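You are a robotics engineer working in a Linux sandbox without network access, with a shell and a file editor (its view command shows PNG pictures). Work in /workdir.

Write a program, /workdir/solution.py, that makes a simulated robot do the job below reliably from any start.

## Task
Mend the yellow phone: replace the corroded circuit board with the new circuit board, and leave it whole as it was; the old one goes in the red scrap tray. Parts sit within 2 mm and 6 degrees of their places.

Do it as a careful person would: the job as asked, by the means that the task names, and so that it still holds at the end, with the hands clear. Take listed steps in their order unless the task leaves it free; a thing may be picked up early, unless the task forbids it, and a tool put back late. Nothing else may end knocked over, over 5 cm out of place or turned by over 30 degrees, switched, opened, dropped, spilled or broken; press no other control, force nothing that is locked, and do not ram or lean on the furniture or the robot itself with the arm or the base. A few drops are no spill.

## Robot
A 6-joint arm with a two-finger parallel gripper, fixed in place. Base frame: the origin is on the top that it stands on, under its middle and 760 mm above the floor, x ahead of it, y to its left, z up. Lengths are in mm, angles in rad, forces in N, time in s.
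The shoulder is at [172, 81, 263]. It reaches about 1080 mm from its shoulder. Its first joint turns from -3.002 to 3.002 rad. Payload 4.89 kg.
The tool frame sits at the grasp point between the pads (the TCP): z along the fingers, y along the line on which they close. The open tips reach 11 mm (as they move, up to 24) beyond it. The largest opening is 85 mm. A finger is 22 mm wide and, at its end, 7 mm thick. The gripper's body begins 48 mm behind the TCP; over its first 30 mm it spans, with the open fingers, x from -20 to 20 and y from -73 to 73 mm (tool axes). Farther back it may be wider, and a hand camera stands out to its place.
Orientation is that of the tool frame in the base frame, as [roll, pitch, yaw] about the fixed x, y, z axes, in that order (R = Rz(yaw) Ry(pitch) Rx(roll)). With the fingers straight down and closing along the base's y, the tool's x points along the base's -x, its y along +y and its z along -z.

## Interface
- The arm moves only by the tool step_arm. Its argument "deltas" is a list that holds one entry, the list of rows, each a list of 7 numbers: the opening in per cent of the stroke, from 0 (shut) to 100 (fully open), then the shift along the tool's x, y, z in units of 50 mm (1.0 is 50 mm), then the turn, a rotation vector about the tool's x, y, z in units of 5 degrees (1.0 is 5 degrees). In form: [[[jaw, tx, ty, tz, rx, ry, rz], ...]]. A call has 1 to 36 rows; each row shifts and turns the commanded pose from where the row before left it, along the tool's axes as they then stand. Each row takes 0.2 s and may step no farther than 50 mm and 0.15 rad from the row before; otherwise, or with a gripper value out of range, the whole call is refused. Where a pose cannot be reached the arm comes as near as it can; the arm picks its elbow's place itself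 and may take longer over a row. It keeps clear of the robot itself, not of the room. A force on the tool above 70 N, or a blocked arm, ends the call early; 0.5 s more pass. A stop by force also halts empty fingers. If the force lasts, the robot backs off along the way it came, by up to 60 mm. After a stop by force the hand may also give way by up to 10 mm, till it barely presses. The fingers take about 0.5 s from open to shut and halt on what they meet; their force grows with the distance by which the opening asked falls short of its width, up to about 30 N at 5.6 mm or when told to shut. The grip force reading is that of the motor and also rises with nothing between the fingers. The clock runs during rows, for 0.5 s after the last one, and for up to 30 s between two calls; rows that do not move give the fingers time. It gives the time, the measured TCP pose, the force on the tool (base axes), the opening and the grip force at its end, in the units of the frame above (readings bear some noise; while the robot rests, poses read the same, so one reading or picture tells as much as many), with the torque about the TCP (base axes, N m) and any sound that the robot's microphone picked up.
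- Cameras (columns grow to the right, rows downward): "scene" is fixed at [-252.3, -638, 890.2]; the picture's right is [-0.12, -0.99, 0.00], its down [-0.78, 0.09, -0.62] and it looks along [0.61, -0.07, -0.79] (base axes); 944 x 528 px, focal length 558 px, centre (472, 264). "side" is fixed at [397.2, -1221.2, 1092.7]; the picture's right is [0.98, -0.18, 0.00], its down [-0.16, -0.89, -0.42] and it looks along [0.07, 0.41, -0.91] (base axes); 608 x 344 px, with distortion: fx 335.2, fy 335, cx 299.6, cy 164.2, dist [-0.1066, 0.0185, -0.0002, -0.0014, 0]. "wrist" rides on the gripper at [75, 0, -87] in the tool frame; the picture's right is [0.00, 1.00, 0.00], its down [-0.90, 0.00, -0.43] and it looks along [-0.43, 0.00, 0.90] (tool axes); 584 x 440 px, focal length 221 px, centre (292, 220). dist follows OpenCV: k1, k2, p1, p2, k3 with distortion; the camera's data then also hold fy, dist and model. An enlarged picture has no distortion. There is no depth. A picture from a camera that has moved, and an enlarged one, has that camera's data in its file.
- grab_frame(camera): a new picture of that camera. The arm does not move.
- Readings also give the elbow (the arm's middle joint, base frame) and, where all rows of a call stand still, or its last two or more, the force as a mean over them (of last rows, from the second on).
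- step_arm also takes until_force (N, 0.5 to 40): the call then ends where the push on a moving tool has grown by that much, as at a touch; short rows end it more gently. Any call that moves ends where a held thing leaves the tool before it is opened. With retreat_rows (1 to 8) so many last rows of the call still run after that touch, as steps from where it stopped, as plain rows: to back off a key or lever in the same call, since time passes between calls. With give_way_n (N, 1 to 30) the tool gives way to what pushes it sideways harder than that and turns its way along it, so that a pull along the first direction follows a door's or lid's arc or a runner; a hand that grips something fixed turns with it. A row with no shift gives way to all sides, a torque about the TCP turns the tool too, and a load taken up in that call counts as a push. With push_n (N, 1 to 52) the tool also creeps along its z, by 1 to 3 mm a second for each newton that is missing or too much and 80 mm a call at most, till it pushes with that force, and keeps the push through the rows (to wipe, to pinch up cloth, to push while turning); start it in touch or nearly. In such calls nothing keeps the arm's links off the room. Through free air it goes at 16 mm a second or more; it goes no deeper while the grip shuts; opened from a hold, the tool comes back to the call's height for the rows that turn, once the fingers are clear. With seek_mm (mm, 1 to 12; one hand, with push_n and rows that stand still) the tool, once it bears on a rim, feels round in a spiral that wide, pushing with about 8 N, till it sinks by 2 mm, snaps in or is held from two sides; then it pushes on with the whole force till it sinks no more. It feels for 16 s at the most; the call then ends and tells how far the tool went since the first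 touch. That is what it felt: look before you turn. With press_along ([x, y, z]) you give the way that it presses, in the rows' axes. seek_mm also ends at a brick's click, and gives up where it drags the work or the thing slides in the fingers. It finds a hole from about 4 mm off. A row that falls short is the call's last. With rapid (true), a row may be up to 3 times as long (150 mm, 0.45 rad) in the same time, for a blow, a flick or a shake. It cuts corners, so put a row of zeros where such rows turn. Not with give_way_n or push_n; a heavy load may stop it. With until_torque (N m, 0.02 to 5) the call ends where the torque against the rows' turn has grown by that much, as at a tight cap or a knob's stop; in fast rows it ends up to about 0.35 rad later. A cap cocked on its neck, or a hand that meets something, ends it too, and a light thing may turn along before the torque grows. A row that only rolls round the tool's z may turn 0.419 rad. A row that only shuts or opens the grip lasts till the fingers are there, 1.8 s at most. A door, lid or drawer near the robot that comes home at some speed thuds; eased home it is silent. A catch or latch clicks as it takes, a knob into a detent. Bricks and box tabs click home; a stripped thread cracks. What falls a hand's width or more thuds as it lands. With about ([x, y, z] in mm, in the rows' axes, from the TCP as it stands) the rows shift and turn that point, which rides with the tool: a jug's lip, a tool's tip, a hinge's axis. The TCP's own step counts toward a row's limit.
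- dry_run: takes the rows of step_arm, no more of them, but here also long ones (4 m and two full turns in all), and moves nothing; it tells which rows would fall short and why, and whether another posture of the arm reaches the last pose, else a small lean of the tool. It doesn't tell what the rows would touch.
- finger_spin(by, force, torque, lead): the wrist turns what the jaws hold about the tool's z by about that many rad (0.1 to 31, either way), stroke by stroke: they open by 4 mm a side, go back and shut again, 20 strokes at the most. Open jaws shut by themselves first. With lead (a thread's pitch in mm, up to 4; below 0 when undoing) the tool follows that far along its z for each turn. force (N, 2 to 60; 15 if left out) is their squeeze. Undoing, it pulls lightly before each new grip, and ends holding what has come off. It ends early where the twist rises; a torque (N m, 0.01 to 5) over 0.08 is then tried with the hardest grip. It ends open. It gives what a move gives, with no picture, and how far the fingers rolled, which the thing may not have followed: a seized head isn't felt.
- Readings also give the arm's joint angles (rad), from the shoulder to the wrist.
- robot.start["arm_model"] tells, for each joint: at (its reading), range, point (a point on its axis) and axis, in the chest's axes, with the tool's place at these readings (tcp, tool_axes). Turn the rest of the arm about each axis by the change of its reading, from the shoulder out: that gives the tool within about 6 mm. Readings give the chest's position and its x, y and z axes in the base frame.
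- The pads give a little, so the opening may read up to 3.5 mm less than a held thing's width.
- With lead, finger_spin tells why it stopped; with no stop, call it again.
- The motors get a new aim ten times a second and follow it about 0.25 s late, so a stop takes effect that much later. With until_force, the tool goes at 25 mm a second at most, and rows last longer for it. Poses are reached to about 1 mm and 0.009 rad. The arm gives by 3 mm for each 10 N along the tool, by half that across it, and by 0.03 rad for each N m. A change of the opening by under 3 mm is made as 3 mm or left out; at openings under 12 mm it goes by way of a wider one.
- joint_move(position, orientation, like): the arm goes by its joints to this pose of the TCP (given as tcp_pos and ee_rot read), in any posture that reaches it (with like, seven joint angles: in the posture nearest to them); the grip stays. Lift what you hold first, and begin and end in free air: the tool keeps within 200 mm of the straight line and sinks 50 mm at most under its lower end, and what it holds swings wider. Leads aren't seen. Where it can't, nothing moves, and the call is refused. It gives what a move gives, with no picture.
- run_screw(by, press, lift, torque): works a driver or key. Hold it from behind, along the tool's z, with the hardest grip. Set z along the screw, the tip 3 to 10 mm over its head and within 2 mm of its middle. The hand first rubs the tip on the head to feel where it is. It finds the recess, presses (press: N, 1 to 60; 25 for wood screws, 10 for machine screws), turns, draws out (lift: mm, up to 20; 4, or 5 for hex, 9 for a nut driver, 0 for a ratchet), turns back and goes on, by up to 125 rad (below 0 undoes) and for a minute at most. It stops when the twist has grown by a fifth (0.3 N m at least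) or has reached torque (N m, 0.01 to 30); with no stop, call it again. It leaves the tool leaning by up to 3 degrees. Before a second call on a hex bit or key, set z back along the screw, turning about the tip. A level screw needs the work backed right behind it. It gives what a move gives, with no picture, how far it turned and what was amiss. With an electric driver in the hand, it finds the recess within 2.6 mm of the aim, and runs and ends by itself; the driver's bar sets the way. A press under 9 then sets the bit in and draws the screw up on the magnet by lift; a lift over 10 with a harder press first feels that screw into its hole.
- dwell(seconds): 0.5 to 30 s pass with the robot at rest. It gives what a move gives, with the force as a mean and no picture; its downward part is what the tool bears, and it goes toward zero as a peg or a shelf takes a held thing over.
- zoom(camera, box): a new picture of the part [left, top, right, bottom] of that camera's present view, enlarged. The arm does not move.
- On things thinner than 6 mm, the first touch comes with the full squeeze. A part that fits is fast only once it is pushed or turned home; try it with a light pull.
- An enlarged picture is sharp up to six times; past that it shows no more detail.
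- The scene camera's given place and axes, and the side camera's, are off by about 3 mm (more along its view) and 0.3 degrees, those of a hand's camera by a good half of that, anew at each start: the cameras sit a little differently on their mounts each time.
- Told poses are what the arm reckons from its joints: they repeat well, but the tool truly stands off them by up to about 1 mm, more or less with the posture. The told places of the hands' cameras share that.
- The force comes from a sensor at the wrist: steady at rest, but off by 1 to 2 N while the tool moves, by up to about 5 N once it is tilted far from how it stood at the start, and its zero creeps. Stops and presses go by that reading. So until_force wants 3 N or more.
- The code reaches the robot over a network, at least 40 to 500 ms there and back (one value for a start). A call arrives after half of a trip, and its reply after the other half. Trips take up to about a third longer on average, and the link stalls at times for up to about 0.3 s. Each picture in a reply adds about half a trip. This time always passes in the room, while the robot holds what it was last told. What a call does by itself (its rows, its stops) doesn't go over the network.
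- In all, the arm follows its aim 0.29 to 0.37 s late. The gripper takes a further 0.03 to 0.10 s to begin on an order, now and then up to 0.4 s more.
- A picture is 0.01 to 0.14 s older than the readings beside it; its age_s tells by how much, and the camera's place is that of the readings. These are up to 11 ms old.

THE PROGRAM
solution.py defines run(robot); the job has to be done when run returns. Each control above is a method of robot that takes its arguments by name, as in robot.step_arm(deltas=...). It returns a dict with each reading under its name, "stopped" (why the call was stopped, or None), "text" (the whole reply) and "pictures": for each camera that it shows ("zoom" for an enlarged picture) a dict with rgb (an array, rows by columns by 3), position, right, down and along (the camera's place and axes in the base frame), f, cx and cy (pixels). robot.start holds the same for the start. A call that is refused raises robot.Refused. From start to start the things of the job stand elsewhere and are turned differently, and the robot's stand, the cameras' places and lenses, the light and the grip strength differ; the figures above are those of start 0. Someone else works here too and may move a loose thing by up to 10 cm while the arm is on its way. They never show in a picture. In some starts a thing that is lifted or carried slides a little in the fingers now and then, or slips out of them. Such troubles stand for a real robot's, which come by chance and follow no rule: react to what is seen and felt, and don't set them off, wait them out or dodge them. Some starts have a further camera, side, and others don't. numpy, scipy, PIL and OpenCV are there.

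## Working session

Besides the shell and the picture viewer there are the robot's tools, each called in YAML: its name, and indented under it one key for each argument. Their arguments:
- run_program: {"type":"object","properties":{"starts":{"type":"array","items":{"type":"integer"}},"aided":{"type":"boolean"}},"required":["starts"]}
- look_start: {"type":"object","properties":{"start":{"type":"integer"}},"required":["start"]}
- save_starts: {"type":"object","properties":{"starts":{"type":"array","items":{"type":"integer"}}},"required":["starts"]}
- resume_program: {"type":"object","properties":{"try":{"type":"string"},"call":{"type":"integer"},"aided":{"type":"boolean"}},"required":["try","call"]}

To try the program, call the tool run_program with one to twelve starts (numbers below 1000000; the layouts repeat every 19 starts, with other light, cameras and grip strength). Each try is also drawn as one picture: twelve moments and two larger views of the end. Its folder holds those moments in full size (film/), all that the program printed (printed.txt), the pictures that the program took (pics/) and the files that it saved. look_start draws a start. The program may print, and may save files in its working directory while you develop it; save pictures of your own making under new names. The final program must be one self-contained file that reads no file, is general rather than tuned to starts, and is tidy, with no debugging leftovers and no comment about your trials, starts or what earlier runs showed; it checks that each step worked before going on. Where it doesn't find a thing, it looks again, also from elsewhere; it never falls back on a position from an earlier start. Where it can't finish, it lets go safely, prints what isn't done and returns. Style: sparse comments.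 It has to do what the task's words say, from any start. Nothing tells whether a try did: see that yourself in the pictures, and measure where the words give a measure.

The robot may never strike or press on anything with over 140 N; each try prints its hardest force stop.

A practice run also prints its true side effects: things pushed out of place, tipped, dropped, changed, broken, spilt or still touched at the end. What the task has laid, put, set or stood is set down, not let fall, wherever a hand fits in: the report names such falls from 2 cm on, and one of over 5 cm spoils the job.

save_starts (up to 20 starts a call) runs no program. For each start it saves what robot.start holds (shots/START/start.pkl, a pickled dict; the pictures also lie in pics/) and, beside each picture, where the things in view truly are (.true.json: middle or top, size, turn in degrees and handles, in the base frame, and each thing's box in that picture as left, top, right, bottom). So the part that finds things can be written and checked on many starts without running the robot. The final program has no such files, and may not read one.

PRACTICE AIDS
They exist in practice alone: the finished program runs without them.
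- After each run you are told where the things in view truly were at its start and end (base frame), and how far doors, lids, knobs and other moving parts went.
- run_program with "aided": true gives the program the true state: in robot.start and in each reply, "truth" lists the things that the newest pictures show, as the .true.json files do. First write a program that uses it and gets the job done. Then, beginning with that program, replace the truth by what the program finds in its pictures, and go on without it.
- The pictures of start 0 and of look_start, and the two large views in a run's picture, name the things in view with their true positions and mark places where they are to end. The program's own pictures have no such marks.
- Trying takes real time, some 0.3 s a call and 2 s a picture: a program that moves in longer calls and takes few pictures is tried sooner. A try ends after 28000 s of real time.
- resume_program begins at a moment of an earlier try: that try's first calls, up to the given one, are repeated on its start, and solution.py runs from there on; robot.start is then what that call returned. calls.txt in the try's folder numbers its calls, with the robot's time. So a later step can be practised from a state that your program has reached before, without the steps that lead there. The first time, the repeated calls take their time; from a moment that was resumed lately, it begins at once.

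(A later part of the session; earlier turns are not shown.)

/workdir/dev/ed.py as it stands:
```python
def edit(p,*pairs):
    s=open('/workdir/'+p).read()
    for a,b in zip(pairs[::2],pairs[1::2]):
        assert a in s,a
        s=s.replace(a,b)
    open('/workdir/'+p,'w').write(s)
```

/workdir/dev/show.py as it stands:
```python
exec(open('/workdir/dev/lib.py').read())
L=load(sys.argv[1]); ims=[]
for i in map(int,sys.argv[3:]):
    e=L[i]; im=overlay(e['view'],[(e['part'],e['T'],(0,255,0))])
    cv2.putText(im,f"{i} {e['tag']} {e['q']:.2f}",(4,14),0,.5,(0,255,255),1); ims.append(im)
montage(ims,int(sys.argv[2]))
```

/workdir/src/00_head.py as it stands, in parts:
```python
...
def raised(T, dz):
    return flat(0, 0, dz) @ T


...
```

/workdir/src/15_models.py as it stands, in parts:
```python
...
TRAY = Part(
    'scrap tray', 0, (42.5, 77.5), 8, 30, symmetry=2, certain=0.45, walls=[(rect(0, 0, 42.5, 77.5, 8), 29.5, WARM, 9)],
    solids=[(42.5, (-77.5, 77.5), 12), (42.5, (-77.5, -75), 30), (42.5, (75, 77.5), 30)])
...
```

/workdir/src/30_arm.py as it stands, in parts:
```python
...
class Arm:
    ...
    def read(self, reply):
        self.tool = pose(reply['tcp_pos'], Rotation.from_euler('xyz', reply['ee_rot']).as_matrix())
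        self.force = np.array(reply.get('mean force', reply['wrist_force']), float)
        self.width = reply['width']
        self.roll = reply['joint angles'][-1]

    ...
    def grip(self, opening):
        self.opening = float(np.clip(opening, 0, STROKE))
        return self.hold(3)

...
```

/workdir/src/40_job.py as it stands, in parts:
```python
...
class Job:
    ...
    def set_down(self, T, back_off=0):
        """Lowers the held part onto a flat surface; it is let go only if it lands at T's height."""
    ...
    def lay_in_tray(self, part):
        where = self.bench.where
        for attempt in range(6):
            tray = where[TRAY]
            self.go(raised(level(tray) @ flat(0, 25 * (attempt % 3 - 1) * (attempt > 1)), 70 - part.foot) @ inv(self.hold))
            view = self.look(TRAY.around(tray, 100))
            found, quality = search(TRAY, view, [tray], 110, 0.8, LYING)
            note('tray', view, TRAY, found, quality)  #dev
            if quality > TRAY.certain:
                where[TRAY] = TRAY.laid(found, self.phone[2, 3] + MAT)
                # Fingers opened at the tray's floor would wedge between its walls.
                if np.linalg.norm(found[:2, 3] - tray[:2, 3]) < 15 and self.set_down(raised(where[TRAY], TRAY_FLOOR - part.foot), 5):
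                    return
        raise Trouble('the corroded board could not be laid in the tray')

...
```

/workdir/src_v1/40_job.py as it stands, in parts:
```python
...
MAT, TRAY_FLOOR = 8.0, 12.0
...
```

run_program:
  starts: [13,4,8,17,19,20,21,22]

```text
start 13: the program ran to its end; ended at 233 s after 171 calls; force stops 0; side effects: none; picture: runs/028_start13/film.png
truly, at the start (base frame, mm): new circuit board middle [425.0, -20.0, 17.0], turned 180.0 degrees; phone shell middle [630.0, -20.0, 43.0], turned 180.0 degrees; red scrap tray top [830.0, -20.0, 12.0], turned 180.0 degrees; phone holder middle [630.0, -20.0, 26.0], turned 180.0 degrees; screw dish middle [325.0, -165.0, 7.0], turned 180.0 degrees; blue repair mat middle [630.0, -10.0, 8.0], turned 180.0 degrees; wallet flap middle [595.0, -389.0, 13.0], turned to 0.0 degrees (shut 178.0, open 0.0); temperature dial middle [222.0, -263.0, 30.0], turned to 0.0 degrees (shut 0.0, open 120.0); bit wallet middle [698.0, -395.0, 18.0], turned 177.0 degrees; warming plate middle [240.0, -380.0, 35.0], turned -178.0 degrees
truly, at the end (base frame, mm): new circuit board middle [425.0, -20.0, 17.0], turned 180.0 degrees; camera block middle [558.0, -104.0, 11.0], turned -180.0 degrees; battery pack middle [728.0, -11.0, 11.0], turned 180.0 degrees; camera cover middle [718.0, -83.0, 12.0], turned 177.0 degrees; loudspeaker middle [729.0, 55.0, 12.0], turned 180.0 degrees; phone shell middle [525.0, -20.0, 15.0], turned 180.0 degrees; corroded circuit board middle [832.0, -37.0, 14.0], turned 179.0 degrees; red scrap tray top [835.0, -37.0, 12.0], turned -180.0 degrees; scrap tray middle [835.0, -37.0, 19.0], turned -180.0 degrees; phone holder middle [630.0, -20.0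, 26.0], turned 180.0 degrees; blue repair mat middle [630.0, -10.0, 8.0], turned 180.0 degrees; opening strip middle [869.0, -329.0, 12.0], turned -175.0 degrees; speaker module middle [1028.0, -261.0, 18.0], turned -180.0 degrees; tweezer leg middle [918.0, -339.0, 16.0], turned to -0.0 degrees (shut 0.0, open 3.0); tweezers middle [918.0, -348.0, 12.0], turned 164.0 degrees; phone leaflet middle [1168.0, -74.0, 133.0], turned -172.0 degrees
truly, parts that move: wallet flap turns from 178 (shut) to 0 (open) degrees: 0 at the start, 0 to 0 on the way, 0 at the end; temperature dial turns from 0 (shut) to 120 (open) degrees: 0 at the start, 0 to 0 on the way, 0 at the end; tweezer leg turns from 0 (shut) to 3 (open) degrees: -0 at the start, -0 to -0 on the way, -0 at the end
95 STOP [ 95.09 -61.54  69.93] stopped in row 4: the held thing left the tool; the commanded pose is 
95 SLIP camera cover
100 [17] hunt camera cover [ 87.9 -62.4  16.1] r[ 0.6  0.1 -3.5] 1.00 (np.float64(1.0), np.float64(0.5))
143 [25] hunt corroded board [202.  -17.   13.7] r[ 0.2  0.4 -0.4] 0.97 (np.float64(0.93), np.float64(-18.3))
145 push corroded board [202.58  57.    36.03] [ -0.21 -28.     0.  ]
154 [28] hunt corroded board [202.  -17.   13.5] r[ 0.3  0.3 -0.4] 1.00 (np.float64(0.91), np.float64(-18.5))
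154 push corroded board [202.55  57.04  36.03] [ -0.22 -28.     0.  ]
164 [30] hunt corroded board [202.2 -16.8  13.2] r[ 0.1  0.4 -0.5] 0.96 (np.float64(0.99), np.float64(-18.7))
164 push corroded board [202.82  57.17  36.03] [ -0.23 -28.     0.  ]
174 [32] hunt corroded board [202.2 -16.8  13.5] r[ 1.   0.5 -0.5] 0.96 (np.float64(0.98), np.float64(-19.3))
174 push corroded board [202.85  57.19  36.03] [ -0.24 -28.     0.  ]
183 [34] hunt corroded board [202.2 -16.9  13.6] r[ 0.5  0.5 -0.5] 0.97 (np.float64(0.99), np.float64(-18.7))
183 push corroded board [202.96  57.08  36.03] [ -0.27 -28.     0.  ]
193 [36] hunt corroded board [202.4 -17.   13.9] r[ 0.9  1.3 -0.5] 0.96 (np.float64(0.92), np.float64(-19.2))
193 push corroded board [203.06  56.98  36.03] [ -0.26 -28.     0.  ]
202 [38] hunt corroded board [202.4 -17.   13.9] r[ 1.   1.  -0.5] 0.96 (np.float64(0.95), np.float64(-19.0))
202 push corroded board [203.06  57.02  36.03] [ -0.26 -28.     0.  ]
212 [40] hunt corroded board [202.3 -17.   13.7] r[ 0.4  0.3 -0.6] 0.97 (np.float64(0.96), np.float64(-18.4))
212 push corroded board [203.01  57.02  36.03] [ -0.28 -28.     0.  ]
221 [42] hunt corroded board [202.5 -16.8  13.6] r[ 0.5  0.5 -0.6] 0.99 (np.float64(1.0), np.float64(-18.8))
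221 push corroded board [203.21  57.16  36.03] [ -0.28 -28.     0.  ]
231 [44] hunt corroded board [202.4 -16.8  13.5] r[ 0.3  0.1 -0.6] 0.98 (np.float64(0.99), np.float64(-18.4))
Stopped: the corroded board could not be gripped. Not done: put the corroded board in the tray; fit the new board; fit the camera block; fit the camera cover; fit the loudspeaker; fit the battery; fit the shell; check the tray

start 4: the program ran to its end; ended at 267 s after 175 calls; force stops 0; side effects: none; picture: runs/028_start4/film.png
truly, at the start (base frame, mm): new circuit board middle [425.0, -20.0, 17.0], turned 180.0 degrees; phone shell middle [630.0, -20.0, 43.0], turned 180.0 degrees; red scrap tray top [830.0, -20.0, 12.0], turned 180.0 degrees; phone holder middle [630.0, -20.0, 26.0], turned 180.0 degrees; blue repair mat middle [630.0, -10.0, 8.0], turned 180.0 degrees; screw dish middle [325.0, -165.0, 7.0], turned 180.0 degrees
truly, at the end (base frame, mm): new circuit board middle [425.0, -20.0, 17.0], turned 180.0 degrees; camera block middle [559.0, -102.0, 11.0], turned 180.0 degrees; battery pack middle [729.0, -9.0, 11.0], turned -180.0 degrees; camera cover middle [727.0, -81.0, 12.0], turned -180.0 degrees; loudspeaker middle [731.0, 58.0, 12.0], turned -180.0 degrees; phone shell middle [526.0, -19.0, 15.0], turned 180.0 degrees; corroded circuit board middle [830.0, -46.0, 14.0], turned 179.0 degrees; red scrap tray top [830.0, -47.0, 12.0], turned 180.0 degrees; scrap tray middle [830.0, -47.0, 19.0], turned 180.0 degrees; phone holder middle [630.0, -20.0, 26.0], turned -180.0 degrees; blue repair mat middle [630.0, -10.0, 8.0], turned -180.0 degrees; opening strip middle [869.0, -329.0, 12.0], turned -175.0 degrees; speaker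 module middle [1028.0, -261.0, 18.0], turned -180.0 degrees; phone leaflet middle [1143.0, -113.0, 133.0], turned -172.0 degrees; tweezer leg middle [918.0, -339.0, 16.0], turned to -0.0 degrees (shut 0.0, open 3.0); tweezers middle [918.0, -348.0, 12.0], turned 164.0 degrees
truly, parts that move: wallet flap turns from 178 (shut) to 0 (open) degrees: 0 at the start, 0 to 0 on the way, 0 at the end; tweezer leg turns from 0 (shut) to 3 (open) degrees: -0 at the start, -0 to -0 on the way, -0 at the end; temperature dial turns from 0 (shut) to 120 (open) degrees: 0 at the start, 0 to 0 on the way, 0 at the end
164 [24] hunt corroded board [198.8 -26.4  13.8] r[ 0.4 -0.2 -0.7] 0.97 (np.float64(0.89), np.float64(-18.2))
166 push corroded board [199.69  47.57  36.03] [ -0.35 -28.     0.  ]
176 [27] hunt corroded board [198.9 -26.6  13.8] r[ 0.5 -0.1 -0.7] 0.97 (np.float64(0.78), np.float64(-18.3))
178 [28] hunt corroded board [199.3 -26.7  14.1] r[ 0.4  0.9 -0.7] 0.97 (np.float64(0.94), np.float64(-18.2))
178 push corroded board [200.16  47.31  36.03] [ -0.33 -28.     0.  ]
189 [30] hunt corroded board [199.1 -26.5  14.3] r[ 0.7 -0.1 -0.7] 0.96 (np.float64(0.92), np.float64(-18.0))
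189 push corroded board [200.09  47.46  36.03] [ -0.36 -28.     0.  ]
200 [32] hunt corroded board [199.3 -26.5  13.9] r[ 0.5  0.4 -0.7] 0.98 (np.float64(0.99), np.float64(-18.4))
200 push corroded board [200.19  47.48  36.03] [ -0.35 -28.     0.  ]
211 [34] hunt corroded board [199.3 -26.5  13.9] r[ 0.4  0.2 -0.8] 0.97 (np.float64(0.98), np.float64(-18.2))
211 push corroded board [200.37  47.53  36.03] [ -0.39 -28.     0.  ]
222 [36] hunt corroded board [199.2 -26.7  13.6] r[ 0.5  0.6 -0.8] 0.98 (np.float64(0.98), np.float64(-18.7))
222 push corroded board [200.26  47.31  36.03] [ -0.39 -28.     0.  ]
232 [38] hunt corroded board [199.5 -26.6  14. ] r[ 0.4  0.2 -0.8] 0.97 (np.float64(0.98), np.float64(-18.1))
232 push corroded board [200.56  47.41  36.03] [ -0.4 -28.    0. ]
243 [40] hunt corroded board [199.5 -26.6  14.2] r[ 0.8  0.  -0.8] 0.97 (np.float64(0.96), np.float64(-18.1))
243 push corroded board [200.6   47.4   36.03] [ -0.4 -28.    0. ]
254 [42] hunt corroded board [199.6 -26.7  13.7] r[ 0.3  0.2 -0.9] 0.97 (np.float64(0.99), np.float64(-18.3))
254 push corroded board [200.72  47.33  36.03] [ -0.42 -28.     0.  ]
264 [44] hunt corroded board [199.7 -26.5  13.8] r[ 0.5  0.1 -0.9] 0.98 (np.float64(1.0), np.float64(-18.3))
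Stopped: the corroded board could not be gripped. Not done: put the corroded board in the tray; fit the new board; fit the camera block; fit the camera cover; fit the loudspeaker; fit the battery; fit the shell; check the tray

start 8: the program ran to its end; ended at 360 s after 239 calls; force stops 0; side effects: none; picture: runs/028_start8/film.png
truly, at the start (base frame, mm): new circuit board middle [425.0, -20.0, 17.0], turned 180.0 degrees; phone shell middle [630.0, -20.0, 43.0], turned 180.0 degrees; red scrap tray top [830.0, -20.0, 12.0], turned 180.0 degrees
truly, at the end (base frame, mm): new circuit board middle [630.0, -21.0, 40.0], turned -180.0 degrees; phone shell middle [630.0, -20.0, 43.0], turned -180.0 degrees; corroded circuit board middle [834.0, -21.0, 14.0], turned -3.0 degrees; red scrap tray top [835.0, -21.0, 12.0], turned 176.0 degrees; scrap tray middle [835.0, -21.0, 19.0], turned 176.0 degrees; phone holder middle [630.0, -20.0, 26.0], turned -180.0 degrees; blue repair mat middle [630.0, -10.0, 8.0], turned 180.0 degrees; opening strip middle [869.0, -330.0, 12.0], turned -175.0 degrees; speaker module middle [1027.0, -262.0, 18.0], turned 180.0 degrees; tweezer leg middle [917.0, -339.0, 16.0], turned to -0.0 degrees (shut 0.0, open 3.0); tweezers middle [918.0, -348.0, 12.0], turned 164.0 degrees; phone leaflet middle [1165.0, -101.0, 133.0], turned 179.0 degrees; pointed spudger middle [897.0, -380.0, 15.0], turned -171.0 degrees; opened phone middle [1027.0, -325.0, 16.0], turned 180.0 degrees; dust brush middle [888.0, -402.0, 15.0], turned -172.0 degrees; bit wallet middle [698.0, -395.0, 18.0], turned 177.0 degrees
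truly, parts that move: wallet flap turns from 178 (shut) to 0 (open) degrees: 0 at the start, 0 to 0 on the way, 0 at the end; tweezer leg turns from 0 (shut) to 3 (open) degrees: -0 at the start, -0 to -0 on the way, -0 at the end; temperature dial turns from 0 (shut) to 120 (open) degrees: 0 at the start, 0 to 0 on the way, 0 at the end
174 [24] hunt corroded board [203.8  -0.7  13.5] r[  0.9   0.2 176.7] 0.97 (np.float64(0.95), np.float64(-0.6))
The phone is mended.

start 17: the program ran to its end; ended at 324 s after 243 calls; force stops 0; side effects: none; picture: runs/028_start17/film.png
truly, at the start (base frame, mm): new circuit board middle [322.0, -350.0, 17.0], turned 135.0 degrees; phone shell middle [467.0, -495.0, 43.0], turned 135.0 degrees; red scrap tray top [608.0, -636.0, 12.0], turned 135.0 degrees; screw dish middle [148.0, -382.0, 7.0], turned 135.0 degrees; temperature dial middle [6.0, -378.0, 30.0], turned to 0.0 degrees (shut 0.0, open 120.0); warming plate middle [-64.0, -474.0, 35.0], turned 137.0 degrees; warming plate switch middle [-26.0, -359.0, 31.0], turned to -12.0 degrees (shut -12.0, open 12.0); wallet flap middle [181.0, -731.0, 13.0], turned to 0.0 degrees (shut 178.0, open 0.0); star bit middle [245.0, -757.0, 16.0], turned 132.0 degrees; cross bit middle [249.0, -764.0, 16.0], turned 132.0 degrees; phone holder middle [467.0, -495.0, 26.0], turned 135.0 degrees; star bit middle [210.0, -785.0, 16.0], turned 132.0 degrees; star bit middle [260.0, -773.0, 16.0], turned 132.0 degrees; battery clip middle [-151.0, -304.0, 53.0], turned to -0.0 degrees (shut 0.0, open 100.0); cross bit middle [215.0, -790.0, 16.0], turned 132.0 degrees; cross bit middle [264.0, -780.0, 16.0], turned 132.0 degrees
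truly, at the end (base frame, mm): new circuit board middle [467.0, -496.0, 40.0], turned 135.0 degrees; phone shell middle [467.0, -495.0, 43.0], turned 135.0 degrees; corroded circuit board middle [593.0, -654.0, 14.0], turned 135.0 degrees; red scrap tray top [595.0, -656.0, 12.0], turned 135.0 degrees; scrap tray middle [595.0, -656.0, 19.0], turned 135.0 degrees; phone holder middle [467.0, -495.0, 26.0], turned 135.0 degrees; blue repair mat middle [474.0, -488.0, 8.0], turned 135.0 degrees; opening strip middle [417.0, -883.0, 12.0], turned 140.0 degrees; speaker module middle [577.0, -947.0, 18.0], turned 135.0 degrees; tweezer leg middle [445.0, -924.0, 16.0], turned to -0.0 degrees (shut 0.0, open 3.0); tweezers middle [438.0, -930.0, 12.0], turned 119.0 degrees; phone leaflet middle [826.0, -896.0, 133.0], turned 150.0 degrees; pointed spudger middle [401.0, -938.0, 15.0], turned 144.0 degrees; opened phone middle [533.0, -991.0, 16.0], turned 135.0 degrees; dust brush middle [380.0, -948.0, 15.0], turned 143.0 degrees; board cover middle [501.0, -1022.0, 18.0], turned 135.0 degrees
truly, parts that move: temperature dial turns from 0 (shut) to 120 (open) degrees: 0 at the start, 0 to 0 on the way, 0 at the end; warming plate switch turns from -12 (shut) to 12 (open) degrees: -12 at the start, -12 to -12 on the way, -12 at the end; wallet flap turns from 178 (shut) to 0 (open) degrees: 0 at the start, 0 to 0 on the way, 0 at the end; battery clip turns from 0 (shut) to 100 (open) degrees: -0 at the start, -0 to -0 on the way, -0 at the end; tweezer leg turns from 0 (shut) to 3 (open) degrees: -0 at the start, -0 to -0 on the way, -0 at the end
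152 [24] hunt corroded board [201.2 -22.7  13.7] r[ 0.6  0.  -0.5] 0.99 (np.float64(0.93), np.float64(-0.4))
159 [27] hunt scrap tray [205.4 -22.5  32.3] r[-2.3  0.6  0.7] 0.48 (np.float64(0.52), np.float64(-6.5))
The phone is mended.

start 19: the program ran to its end; ended at 328 s after 239 calls; force stops 0; side effects: none; picture: runs/028_start19/film.png
truly, at the start (base frame, mm): new circuit board middle [322.0, -350.0, 17.0], turned 135.0 degrees; phone shell middle [467.0, -495.0, 43.0], turned 135.0 degrees; red scrap tray top [608.0, -636.0, 12.0], turned 135.0 degrees; phone holder middle [467.0, -495.0, 26.0], turned 135.0 degrees; blue repair mat middle [474.0, -488.0, 8.0], turned 135.0 degrees; scrap tray middle [608.0, -636.0, 19.0], turned 135.0 degrees; screw dish middle [148.0, -382.0, 7.0], turned 135.0 degrees
truly, at the end (base frame, mm): new circuit board middle [467.0, -495.0, 40.0], turned 135.0 degrees; phone shell middle [467.0, -495.0, 43.0], turned 135.0 degrees; corroded circuit board middle [601.0, -646.0, 14.0], turned 136.0 degrees; red scrap tray top [603.0, -648.0, 12.0], turned 135.0 degrees; scrap tray middle [603.0, -648.0, 19.0], turned 135.0 degrees; phone holder middle [467.0, -495.0, 26.0], turned 135.0 degrees; blue repair mat middle [474.0, -488.0, 8.0], turned 135.0 degrees; opening strip middle [417.0, -883.0, 12.0], turned 140.0 degrees; phone leaflet middle [792.0, -882.0, 133.0], turned 127.0 degrees; speaker module middle [577.0, -947.0, 18.0], turned 135.0 degrees; tweezer leg middle [445.0, -924.0, 16.0], turned to -0.0 degrees (shut 0.0, open 3.0); tweezers middle [438.0, -930.0, 12.0], turned 119.0 degrees; pointed spudger middle [401.0, -938.0, 15.0], turned 144.0 degrees; opened phone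 middle [533.0, -991.0, 16.0], turned 135.0 degrees; dust brush middle [380.0, -948.0, 15.0], turned 143.0 degrees; bit wallet middle [250.0, -808.0, 18.0], turned 132.0 degrees
truly, parts that move: wallet flap turns from 178 (shut) to 0 (open) degrees: 0 at the start, 0 to 0 on the way, 0 at the end; tweezer leg turns from 0 (shut) to 3 (open) degrees: -0 at the start, -0 to -0 on the way, -0 at the end; temperature dial turns from 0 (shut) to 120 (open) degrees: 0 at the start, 0 to 0 on the way, 0 at the end
153 [24] hunt corroded board [202.1 -11.1  13.6] r[0.1 0.3 0.5] 0.97 (np.float64(0.94), np.float64(-0.2))
The phone is mended.

start 20: the program ran to its end; ended at 374 s after 242 calls; force stops 0; side effects: none; picture: runs/028_start20/film.png
truly, at the start (base frame, mm): new circuit board middle [425.0, -20.0, 17.0], turned 180.0 degrees; phone shell middle [630.0, -20.0, 43.0], turned 180.0 degrees; red scrap tray top [830.0, -20.0, 12.0], turned 180.0 degrees; screw dish middle [325.0, -165.0, 7.0], turned 180.0 degrees; warming plate middle [240.0, -380.0, 35.0], turned -178.0 degrees; temperature dial middle [222.0, -263.0, 30.0], turned to 0.0 degrees (shut 0.0, open 120.0); wallet flap middle [595.0, -389.0, 13.0], turned to 0.0 degrees (shut 178.0, open 0.0); bit wallet middle [698.0, -395.0, 18.0], turned 177.0 degrees
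truly, at the end (base frame, mm): new circuit board middle [630.0, -20.0, 40.0], turned -180.0 degrees; phone shell middle [630.0, -20.0, 43.0], turned -180.0 degrees; corroded circuit board middle [832.0, -40.0, 14.0], turned 180.0 degrees; red scrap tray top [837.0, -40.0, 12.0], turned 180.0 degrees; scrap tray middle [837.0, -40.0, 19.0], turned 180.0 degrees; phone holder middle [630.0, -20.0, 26.0], turned -180.0 degrees; blue repair mat middle [630.0, -10.0, 8.0], turned -180.0 degrees; opening strip middle [869.0, -329.0, 12.0], turned -175.0 degrees; speaker module middle [1028.0, -261.0, 18.0], turned -180.0 degrees; tweezer leg middle [918.0, -339.0, 16.0], turned to -0.0 degrees (shut 0.0, open 3.0); tweezers middle [918.0, -348.0, 12.0], turned 164.0 degrees; phone leaflet middle [1163.0, -78.0, 133.0], turned -180.0 degrees; pointed spudger middle [897.0, -380.0, 15.0], turned -171.0 degrees; opened phone middle [1028.0, -324.0, 16.0], turned -180.0 degrees; dust brush middle [889.0, -402.0, 15.0], turned -172.0 degrees; board cover middle [1028.0, -368.0, 18.0], turned -180.0 degrees
truly, parts that move: temperature dial turns from 0 (shut) to 120 (open) degrees: 0 at the start, 0 to 0 on the way, 0 at the end; wallet flap turns from 178 (shut) to 0 (open) degrees: 0 at the start, 0 to 0 on the way, 0 at the end; tweezer leg turns from 0 (shut) to 3 (open) degrees: -0 at the start, -0 to -0 on the way, -0 at the end
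173 [24] hunt corroded board [201.7 -20.2  13.7] r[ 0.1 -0.1 -0.4] 0.97 (np.float64(0.95), np.float64(-18.1))
182 [27] hunt scrap tray [206.1 -19.7  29. ] r[ 0.7 -0.3 -0.3] 0.51 (np.float64(0.55), np.float64(-7.3))
The phone is mended.

start 21: the program ran to its end; ended at 368 s after 239 calls; force stops 0; side effects: none; picture: runs/028_start21/film.png
truly, at the start (base frame, mm): new circuit board middle [357.0, -385.0, 17.0], turned 135.0 degrees; phone shell middle [502.0, -530.0, 43.0], turned 135.0 degrees; red scrap tray top [643.0, -672.0, 12.0], turned 135.0 degrees; screw dish middle [184.0, -417.0, 7.0], turned 135.0 degrees; phone holder middle [502.0, -530.0, 26.0], turned 135.0 degrees; blue repair mat middle [509.0, -523.0, 8.0], turned 135.0 degrees
truly, at the end (base frame, mm): new circuit board middle [502.0, -531.0, 40.0], turned 135.0 degrees; phone shell middle [502.0, -530.0, 43.0], turned 135.0 degrees; corroded circuit board middle [638.0, -681.0, 14.0], turned 135.0 degrees; red scrap tray top [640.0, -684.0, 12.0], turned 135.0 degrees; scrap tray middle [640.0, -684.0, 19.0], turned 135.0 degrees; phone holder middle [502.0, -530.0, 26.0], turned 135.0 degrees; blue repair mat middle [509.0, -523.0, 8.0], turned 135.0 degrees; phone leaflet middle [795.0, -953.0, 133.0], turned 139.0 degrees; opening strip middle [452.0, -918.0, 12.0], turned 140.0 degrees; speaker module middle [613.0, -982.0, 18.0], turned 135.0 degrees; tweezer leg middle [480.0, -959.0, 16.0], turned to -0.0 degrees (shut 0.0, open 3.0); tweezers middle [474.0, -966.0, 12.0], turned 119.0 degrees; pointed spudger middle [436.0, -974.0, 15.0], turned 144.0 degrees; opened phone middle [568.0, -1027.0, 16.0], turned 135.0 degrees; dust brush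 middle [415.0, -983.0, 15.0], turned 143.0 degrees; board cover middle [537.0, -1058.0, 18.0], turned 135.0 degrees
truly, parts that move: wallet flap turns from 178 (shut) to 0 (open) degrees: 0 at the start, 0 to 0 on the way, 0 at the end; tweezer leg turns from 0 (shut) to 3 (open) degrees: -0 at the start, -0 to -0 on the way, -0 at the end; temperature dial turns from 0 (shut) to 120 (open) degrees: 0 at the start, 0 to 0 on the way, 0 at the end; warming plate switch turns from -12 (shut) to 12 (open) degrees: -12 at the start, -12 to -12 on the way, -12 at the end
172 [24] hunt corroded board [202.8 -11.4  13.5] r[ 0.2  0.3 -0.2] 0.97 (np.float64(0.95), np.float64(-0.4))
The phone is mended.

start 22: the program ran to its end; ended at 262 s after 201 calls; force stops 0; side effects: none; picture: runs/028_start22/film.png
truly, at the start (base frame, mm): new circuit board middle [357.0, -385.0, 17.0], turned 135.0 degrees; phone shell middle [502.0, -530.0, 43.0], turned 135.0 degrees; red scrap tray top [643.0, -672.0, 12.0], turned 135.0 degrees
truly, at the end (base frame, mm): new circuit board middle [357.0, -385.0, 17.0], turned 135.0 degrees; camera block middle [392.0, -537.0, 11.0], turned 134.0 degrees; battery pack middle [579.0, -593.0, 11.0], turned 135.0 degrees; camera cover middle [527.0, -641.0, 12.0], turned 135.0 degrees; loudspeaker middle [656.0, -528.0, 12.0], turned 94.0 degrees; phone shell middle [429.0, -456.0, 15.0], turned 135.0 degrees; corroded circuit board middle [619.0, -506.0, 14.0], turned 139.0 degrees; red scrap tray top [643.0, -672.0, 12.0], turned 135.0 degrees; phone holder middle [502.0, -530.0, 26.0], turned 135.0 degrees; blue repair mat middle [509.0, -523.0, 8.0], turned 135.0 degrees; scrap tray middle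 [643.0, -672.0, 19.0], turned 135.0 degrees
truly, parts that move: wallet flap turns from 178 (shut) to 0 (open) degrees: 0 at the start, 0 to 0 on the way, 0 at the end; tweezer leg turns from 0 (shut) to 3 (open) degrees: -0 at the start, -0 to -0 on the way, -0 at the end; temperature dial turns from 0 (shut) to 120 (open) degrees: 0 at the start, 0 to 0 on the way, 0 at the end; warming plate switch turns from -12 (shut) to 12 (open) degrees: -12 at the start, -12 to -12 on the way, -12 at the end
126 STOP [116.07  -0.49  80.43] stopped in row 4: the held thing left the tool; the commanded pose is 
126 SLIP corroded board
131 [22] hunt corroded board [99.4  0.9 17.8] r[ -1.5 -24.6   0.2] 0.40 (np.float64(0.37), np.float64(-9.2))
133 [23] hunt corroded board [ 99.1 -21.2  26.4] r[  4.3 -32.6  -2.3] 0.44 (np.float64(0.42), np.float64(-8.9))
135 [24] hunt corroded board [99.6 -2.3 11.4] r[  1.7 -29.7  -0.6] 0.30 (np.float64(0.28), np.float64(-19.7))
141 [26] hunt corroded board [55.  -1.1 20.9] r[-0.3  9.9  0.3] 0.98 (np.float64(0.96), np.float64(-0.3))
143 push corroded board [ 55.39 -75.07  44.03] [-0.31 60.    0.  ]
159 [29] hunt corroded board [60.4 58.1 20.4] r[-0.2  9.3 -0.7] 0.97 (np.float64(0.99), np.float64(-0.9))
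159 grasp corroded board [-0.   44.   56.86] [-0.  0.  0.] 60.00
165 blocked corroded board [-0.15  0.5  -1.97]
170 [32] hunt corroded board [60.5 57.9 20.5] r[ 0.   9.1 -0.7] 0.97 (np.float64(0.96), np.float64(-0.5))
170 grasp corroded board [ 0.   44.   56.86] [0. 0. 0.] 60.00
178 missed corroded board 47.10
182 grasp corroded board [ 0.   44.   56.86] [0. 0. 0.] 60.00
189 missed corroded board 47.10
193 grasp corroded board [ 0.   44.   56.86] [-0.  0.  0.] 60.00
200 missed corroded board 46.70
205 push corroded board [ 65.88 -19.65  38.03] [-0.07  4.    0.  ]
218 [40] hunt corroded board [64.8 57.6 19.6] r[0.1 9.2 0.9] 0.97 (np.float64(1.0), np.float64(-1.4))
218 grasp corroded board [ 0.   44.   56.86] [-0.  0. -0.] 60.00
226 missed corroded board 41.00
230 grasp corroded board [ 0.   44.   56.86] [-0. -0. -0.] 60.00
237 missed corroded board 43.30
246 [46] hunt corroded board [68.4 56.2 14.5] r[  0.  -10.3   2.4] 0.98 (np.float64(0.95), np.float64(-11.8))
246 push corroded board [ 76.35 -17.54  37.79] [-1.8  43.96  0.  ]
261 [48] hunt corroded board [65.2 99.9 14.2] r[  0.5 -10.5   4.3] 0.98 (np.float64(0.98), np.float64(-12.1))
Stopped: the corroded board could not be gripped. Not done: put the corroded board in the tray; fit the new board; fit the camera block; fit the camera cover; fit the loudspeaker; fit the battery; fit the shell; check the tray
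```

```bash
cd /workdir && grep -n -A22 "\] tray" runs/028_start20/trace.txt | head -32 | cut -c1-175; grep -n -A12 "\] tray" runs/022_start14/trace.txt | head -14 | cut -c1-175; python dev/show.py 028_start20 3 21 22 23
```

```text
116:## 155 c94 [21] tray scrap tray [199.4   0.3  29.4] r[-0.2 -0.  -0.1] 0.98 
117-157.4 c95 [200.     0.13  69.63] [-3.138, 0.005, 1.564] F[0.0, 0.3, -0.3] M[-0.04, 0.01, -0.01] w50.9 g30.5    |J[-0.199, 0.899, 0.0, 1.257, 2.154, 1.578, 1.379]
118-159.8 c96 [199.6    0.33  35.53] [-3.138, 0.005, 1.564] F[0.0, -0.4, 0.0] M[0.06, -0.01, 0.0] w50.9 g30.4 {'until_force': 5}   |J[-0.199, 0.946, 0.0, 1.264, 2.208, 1.578, 
119-161.8 c97 [199.8    0.13  33.03] [-3.138, 0.005, 1.564] F[0.0, -0.4, 1.1] M[0.02, 0.02, 0.0] w50.9 g30.5 {'until_force': 4.0} stopped in row 6: the force on the tool chang
120-## 162 c97 set down corroded board 0.44 0.00 0.21
121-163.0 c98 [199.7    0.23  38.13] [-3.138, 0.005, 1.564] F[-0.3, 0.1, -0.4] M[-0.01, -0.05, 0.0] w50.9 g30.4    |J[-0.199, 0.942, 0.0, 1.264, 2.203, 1.578, 1.379]
122-165.1 c99 [199.6    0.23  37.63] [-3.138, 0.005, 1.573] F[0.2, 0.2, -1.2] M[-0.03, 0.03, 0.0] w54.4 g0.1    |J[-0.199, 0.942, 0.0, 1.264, 2.204, 1.578, 1.37]
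123-166.2 c100 [199.4    0.23  68.23] [-3.14, 0.005, 1.573] F[0.5, 0.0, -1.0] M[0.01, 0.07, -0.01] w54.4 g0.0    |J[-0.199, 0.899, 0.0, 1.26, 2.157, 1.576, 1.37]
124-167.6 c101 [199.4    0.23  68.73] [-3.138, 0.005, 1.564] F[0.3, -0.1, -1.3] M[0.02, 0.04, 0.0] w60.4 g0.0    |J[-0.199, 0.899, 0.0, 1.26, 2.155, 1.578, 1.379]
125-## 168 c102 [22] see corroded board [192.3 -11.7  10.9] r[-0.2  5.3 -0.5] 0.34 
126-169.9 c103 [199.65 -69.67 150.23] [-3.139, -0.004, 1.574] F[-0.2, 0.4, 0.0] M[-0.05, -0.03, 0.0] w85.2 g0.2    |J[-0.29, 0.81, 0.0, 1.192, 2.0, 1.569, 1.278]
127-## 170 c104 [23] scan corroded board [201.7 -20.3  13.4] r[ 0.6 -0.5 -0.3] 0.95 
128-173.2 c105 [201.52 -30.47  85.53] [-3.14, -0.002, 1.566] F[0.2, -0.3, 0.3] M[0.04, 0.02, 0.01] w85.2 g0.0    |J[-0.241, 0.883, 0.0, 1.239, 2.121, 1.569, 1.337]
129-## 173 c106 [24] hunt corroded board [201.7 -20.2  13.7] r[ 0.1 -0.1 -0.4] 0.97 (np.float64(0.95), np.float64(-18.1))
130-175.4 c107 [199.03 -39.77 129.83] [-3.14, -0.002, 1.566] F[0.0, 0.1, -0.1] M[-0.01, 0.0, 0.0] w85.2 g0.0    |J[-0.253, 0.826, 0.0, 1.222, 2.044, 1.569, 1.323]
131-## 175 c108 [25] see scrap tray [206.4  -0.1  29.9] r[-0.  -0.  -0.1] 0.43 
132-177.4 c109 [199.35 -69.87 149.83] [3.142, 0.0, 1.574] F[0.5, 0.1, -0.2] M[-0.02, 0.06, -0.01] w85.2 g0.1    |J[-0.29, 0.81, 0.0, 1.196, 2.004, 1.571, 1.278]
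133-## 177 c110 [26] scan scrap tray [206.1 -19.5  29.1] r[ 0.4  0.2 -0.2] 0.55 
134-181.6 c111 [206.32 -28.77  85.43] [3.141, 0.0, 1.566] F[0.3, -0.2, -0.1] M[0.02, 0.03, 0.01] w85.2 g0.1    |J[-0.236, 0.892, 0.0, 1.222, 2.114, 1.571, 1.34]
135-## 182 c112 [27] hunt scrap tray [206.1 -19.7  29. ] r[ 0.7 -0.3 -0.3] 0.51 (np.float64(0.55), np.float64(-7.3))
136-185.0 c113 [ -0.17 -39.3   75.23] [3.141, -0.002, 1.566] F[0.7, 0.0, 0.3] M[0.01, 0.09, 0.0] w67.2 g0.1    |J[-0.34, 0.539, 0.0, 1.946, 2.485, 1.569, 1.236]
137-## 185 c114 [28] see phone [-0.3  0.4 38.3] r[-0.3  0.1  0.1] 1.00 
138-## 185 c114 anchor phone [-0.35  0.27  0.  ] 0.10
104:## 128 c88 [19] tray scrap tray [199.8  -0.2  29.2] r[-0.2 -0.  -0.1] 1.00 
105-129.9 c89 [199.46  -0.64  72.96] [3.14, 0.003, 2.358] F[-1.0, 0.6, -0.3] M[-0.09, -0.17, 0.02] w50.7 g26.4    |J[0.623, 0.733, 0.0, 1.576, 2.311, 1.574, 1.405]
106-132.3 c90 [199.53  -0.85  33.86] [-3.141, 0.003, 2.358] F[-0.9, 0.5, -0.5] M[-0.08, -0.12, -0.01] w50.7 g25.9 {'until_force': 5}   |J[0.623, 0.798, 0.0, 1.583, 2.382, 1.57
107-133.9 c91 [199.53  -0.85  33.06] [-3.141, 0.003, 2.358] F[-0.6, 0.8, 0.5] M[-0.13, -0.07, 0.02] w50.7 g26.1 {'until_force': 4.0} stopped in row 5: the force on the tool ch
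108-## 134 c91 set down corroded board 1.72
109-135.5 c92 [199.53  -0.85  33.06] [3.142, 0.003, 2.351] F[-0.7, 0.9, 0.1] M[-0.11, -0.07, 0.04] w54.0 g0.1    |J[0.621, 0.799, 0.0, 1.583, 2.384, 1.574, 1.414]
110-136.5 c93 [199.53  -0.71  40.36] [-3.141, 0.004, 2.349] F[-0.6, 1.0, -1.1] M[-0.16, -0.1, 0.01] w54.0 g0.0    |J[0.621, 0.787, 0.0, 1.583, 2.372, 1.574, 1.414]
111-138.1 c94 [199.6   -0.78  40.66] [-3.141, 0.004, 2.349] F[-0.5, 1.0, 0.0] M[-0.17, -0.09, 0.01] w40.9 g0.1    |J[0.621, 0.787, 0.0, 1.583, 2.37, 1.574, 1.414]
112-139.1 c95 [200.16  -1.2   73.66] [3.14, 0.004, 2.349] F[-0.2, 1.2, 0.0] M[-0.18, -0.05, 0.01] w40.9 g0.0    |J[0.621, 0.733, 0.0, 1.574, 2.309, 1.574, 1.414]
113-141.1 c96 [-0.02 -0.27 75.16] [-3.141, 0.003, 2.358] F[-0.4, 1.0, 0.1] M[-0.12, -0.06, 0.01] w85.1 g0.0    |J[0.553, 0.407, 0.0, 2.196, 2.604, 1.574, 1.337]
114-## 141 c97 [20] chassis chassis [-0.   1.  38.6] r[-0.2 -0.1  0. ] 0.81 
115-142.5 c98 [ -0.39 -40.01  74.76] [-3.14, 0.002, 2.358] F[-0.3, 0.3, 0.4] M[-0.02, -0.04, -0.01] w85.1 g0.1    |J[0.471, 0.407, 0.0, 2.197, 2.604, 1.573, 1.255]
116-## 142 c99 [21] chassis chassis [-0.2  0.8 38.9] r[-0.2 -0.1 -0. ] 0.89 
```

View /tmp/m.png

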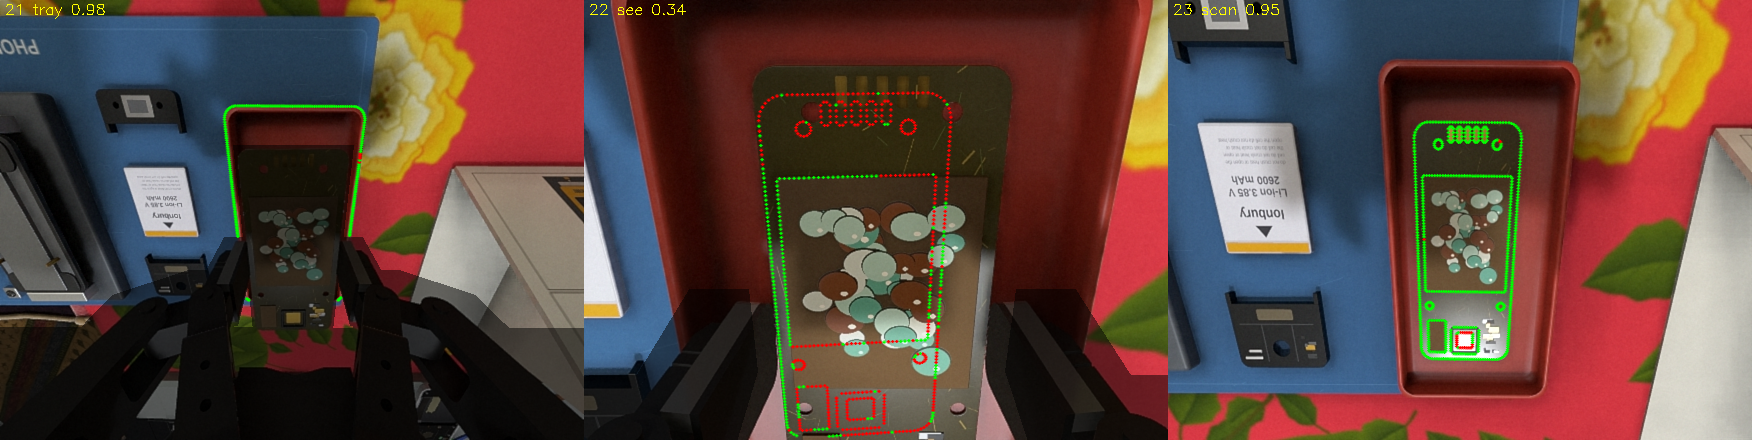

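```bash
cd /workdir && python - <<'E'
exec(open('dev/ed.py').read())
edit('src/40_job.py',
'''                # Fingers opened at the tray's floor would wedge between its walls.
                if np.linalg.norm(found[:2, 3] - tray[:2, 3]) < 15 and self.set_down(raised(where[TRAY], TRAY_FLOOR - part.foot), 5):
                    return
''','''                if np.linalg.norm(found[:2, 3] - tray[:2, 3]) < 15 and self.set_down(raised(where[TRAY], TRAY_FLOOR - part.foot), 4):
                    # Open fingers wedge between the tray's walls and would lift it.
                    return self.arm.grip(part.width - 8)
''')
E
awk '/SLIP/{f=1} f' runs/028_start22/trace.txt | awk 'NR>=18 && NR<=62' | cut -c1-150 | sed 's/|J.*//'; python dev/show.py 028_start22 3 25 26 29 30 33 34
```

```text
145.1 c109 [ 54.79 -75.36  73.33] [-3.14, -0.002, 0.789] F[-0.2, -0.4, 0.2] M[0.05, 0.0, 0.0] w14.1 g0.1    
146.9 c110 [ 55.57 -75.14  46.73] [-3.138, 0.0, 0.789] F[-0.5, 0.4, 0.7] M[-0.06, -0.06, 0.01] w14.1 g0.1 {'until_force': 5}   
148.5 c111 [ 55.85 -75.14  45.23] [-3.138, -0.002, 0.789] F[-0.8, 0.5, 1.5] M[-0.05, -0.07, 0.01] w14.1 g0.2 {'until_force': 4.0} stopped in row 5: th
149.4 c112 [ 55.85 -75.14  45.23] [-3.138, -0.002, 0.789] F[-0.9, 0.7, 3.1] M[0.0, -0.06, 0.01] w14.1 g0.4    
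153.2 c113 [ 55.58 -11.85  45.03] [-3.138, 0.0, 0.789] F[-0.9, -2.2, 3.1] M[-0.04, 0.05, 0.03] w13.7 g0.2 {'until_force': 12}   
154.2 c114 [ 55.02 -13.13  45.93] [-3.138, -0.002, 0.789] F[0.0, 0.5, 0.3] M[-0.07, 0.02, 0.0] w14.1 g0.0    
155.1 c115 [ 54.88 -13.55  72.23] [-3.138, 0.0, 0.789] F[-0.1, 0.4, -0.2] M[-0.04, 0.0, -0.01] w14.1 g0.1    
156.3 c116 [ 54.51  -7.26 149.83] [3.141, 0.0, 0.78] F[-0.1, -0.1, -0.1] M[0.02, 0.0, -0.02] w85.1 g0.1    
## 156 c117 [28] scan corroded board [60.4 58.1 20.1] r[-0.3  9.3 -0.7] 0.99 
158.9 c118 [60.06 48.41 85.13] [-3.138, 0.0, 0.77] F[-0.8, 1.1, 1.0] M[-0.17, -0.1, -0.01] w85.1 g0.0    
## 159 c119 [29] hunt corroded board [60.4 58.1 20.4] r[-0.2  9.3 -0.7] 0.97 (np.float64(0.99), np.float64(-0.9))
## 159 c119 grasp corroded board [-0.   44.   56.86] [-0.  0.  0.] 60.00
160.8 c120 [ 66.96 102.31  73.63] [-2.978, 0.005, 0.771] F[0.1, -0.8, 1.2] M[0.08, 0.01, -0.03] w60.4 g0.1    
## 161 c121 [30] see corroded board [60.1 58.1 20.9] r[ 0.   9.3 -0.7] 0.86 
162.5 c122 [ 66.89 101.96  61.63] [-2.979, 0.005, 0.771] F[0.6, 0.8, 0.9] M[-0.13, 0.07, 0.01] w60.4 g0.0 {'until_force': 6}   
164.9 c123 [ 64.14 101.88  39.23] [-2.981, 0.003, 0.772] F[-0.8, 0.5, 3.9] M[-0.05, -0.08, 0.01] w60.4 g0.0 {'until_force': 6} stopped in row 7: the f
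## 165 c123 blocked corroded board [-0.15  0.5  -1.97]
165.8 c124 [ 63.64 102.51  73.03] [-2.979, 0.004, 0.771] F[0.6, 0.0, 0.0] M[-0.02, 0.08, -0.01] w60.4 g0.1    
167.8 c125 [ 60.04 -11.91 149.93] [-3.138, 0.0, 0.78] F[0.4, 0.5, -0.3] M[-0.08, 0.06, 0.0] w85.1 g0.0    
## 168 c126 [31] scan corroded board [60.8 58.  20.2] r[-0.3  9.3 -0.7] 1.00 
170.5 c127 [60.34 47.84 84.13] [-3.141, -0.004, 0.772] F[0.0, 0.0, 0.5] M[-0.01, 0.01, 0.01] w85.1 g0.0    
## 170 c128 [32] hunt corroded board [60.5 57.9 20.5] r[ 0.   9.1 -0.7] 0.97 (np.float64(0.96), np.float64(-0.5))
## 170 c128 grasp corroded board [ 0.   44.   56.86] [0. 0. 0.] 60.00
172.4 c129 [ 67.25 102.17  72.83] [-2.985, -0.002, 0.771] F[0.5, 0.7, 0.1] M[-0.1, 0.07, 0.01] w60.4 g0.0    
## 172 c130 [33] see corroded board [60.2 57.9 20.7] r[ 0.1  9.3 -0.7] 0.91 
173.9 c131 [ 67.81 102.31  61.63] [-2.979, 0.003, 0.771] F[0.0, 0.0, 2.1] M[-0.05, -0.03, -0.01] w60.4 g0.0 {'until_force': 6}   
176.0 c132 [ 64.2  102.37  39.33] [-2.983, 0.002, 0.771] F[0.8, 0.5, 5.5] M[-0.04, -0.22, 0.01] w60.4 g0.9 {'until_force': 6}   
177.6 c133 [ 65.34 101.67  40.63] [-2.988, -0.002, 0.772] F[0.9, 0.0, 8.8] M[-0.21, -0.18, -0.01] w47.1 g18.7    
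## 178 c133 missed corroded board 47.10
179.5 c134 [ 65.2  101.67  40.73] [-2.988, -0.003, 0.772] F[0.1, 0.6, 0.9] M[-0.11, 0.02, 0.0] w60.0 g0.0    
180.3 c135 [ 63.   102.01  73.33] [-2.983, 0.003, 0.772] F[0.8, 0.6, 0.4] M[-0.1, 0.09, 0.01] w60.0 g0.1    
182.0 c136 [60.67 58.38 72.93] [-3.14, 0.002, 0.771] F[0.9, 0.4, 0.9] M[-0.07, 0.14, 0.0] w60.0 g0.0    
## 182 c137 [34] see corroded board [60.4 57.7 20.5] r[0.  9.3 0.7] 0.96 
## 182 c137 grasp corroded board [ 0.   44.   56.86] [0. 0. 0.] 60.00
183.8 c138 [ 66.05 101.67  73.63] [-2.985, 0.0, 0.796] F[1.3, 1.0, 0.0] M[-0.15, 0.18, 0.02] w60.0 g0.0    
## 184 c139 [35] see corroded board [60.4 57.4 20.9] r[0.2 9.2 0.6] 0.92 
185.2 c140 [ 66.4  101.32  62.43] [-2.979, -0.007, 0.796] F[-0.2, 0.4, 1.0] M[-0.07, -0.04, 0.0] w60.0 g0.0 {'until_force': 6}   
187.2 c141 [ 63.15 101.59  38.93] [-2.983, -0.009, 0.796] F[0.9, 0.7, 4.3] M[-0.16, 0.03, 0.04] w60.4 g0.3 {'until_force': 6}   
188.9 c142 [ 64.21 101.52  40.43] [-2.995, -0.007, 0.796] F[4.2, -1.2, 5.5] M[-0.16, -0.12, 0.01] w47.1 g19.0    
## 189 c142 missed corroded board 47.10
190.7 c143 [ 64.   101.45  40.53] [-2.995, -0.007, 0.796] F[0.3, 0.2, -0.3] M[-0.02, 0.06, 0.0] w60.0 g0.1    
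191.6 c144 [ 62.51 101.52  73.13] [-2.983, -0.008, 0.796] F[0.0, 0.7, 0.6] M[-0.11, -0.01, 0.0] w60.0 g0.0    
193.2 c145 [59.96 57.67 73.23] [-3.141, 0.002, 0.796] F[-0.6, 0.9, 0.8] M[-0.12, -0.08, -0.01] w60.0 g0.0    
## 193 c146 [36] see corroded board [60.5 56.8 20.6] r[0.1 9.3 1.5] 0.97 
## 193 c146 grasp corroded board [ 0.   44.   56.86] [-0.  0.  0.] 60.00
```

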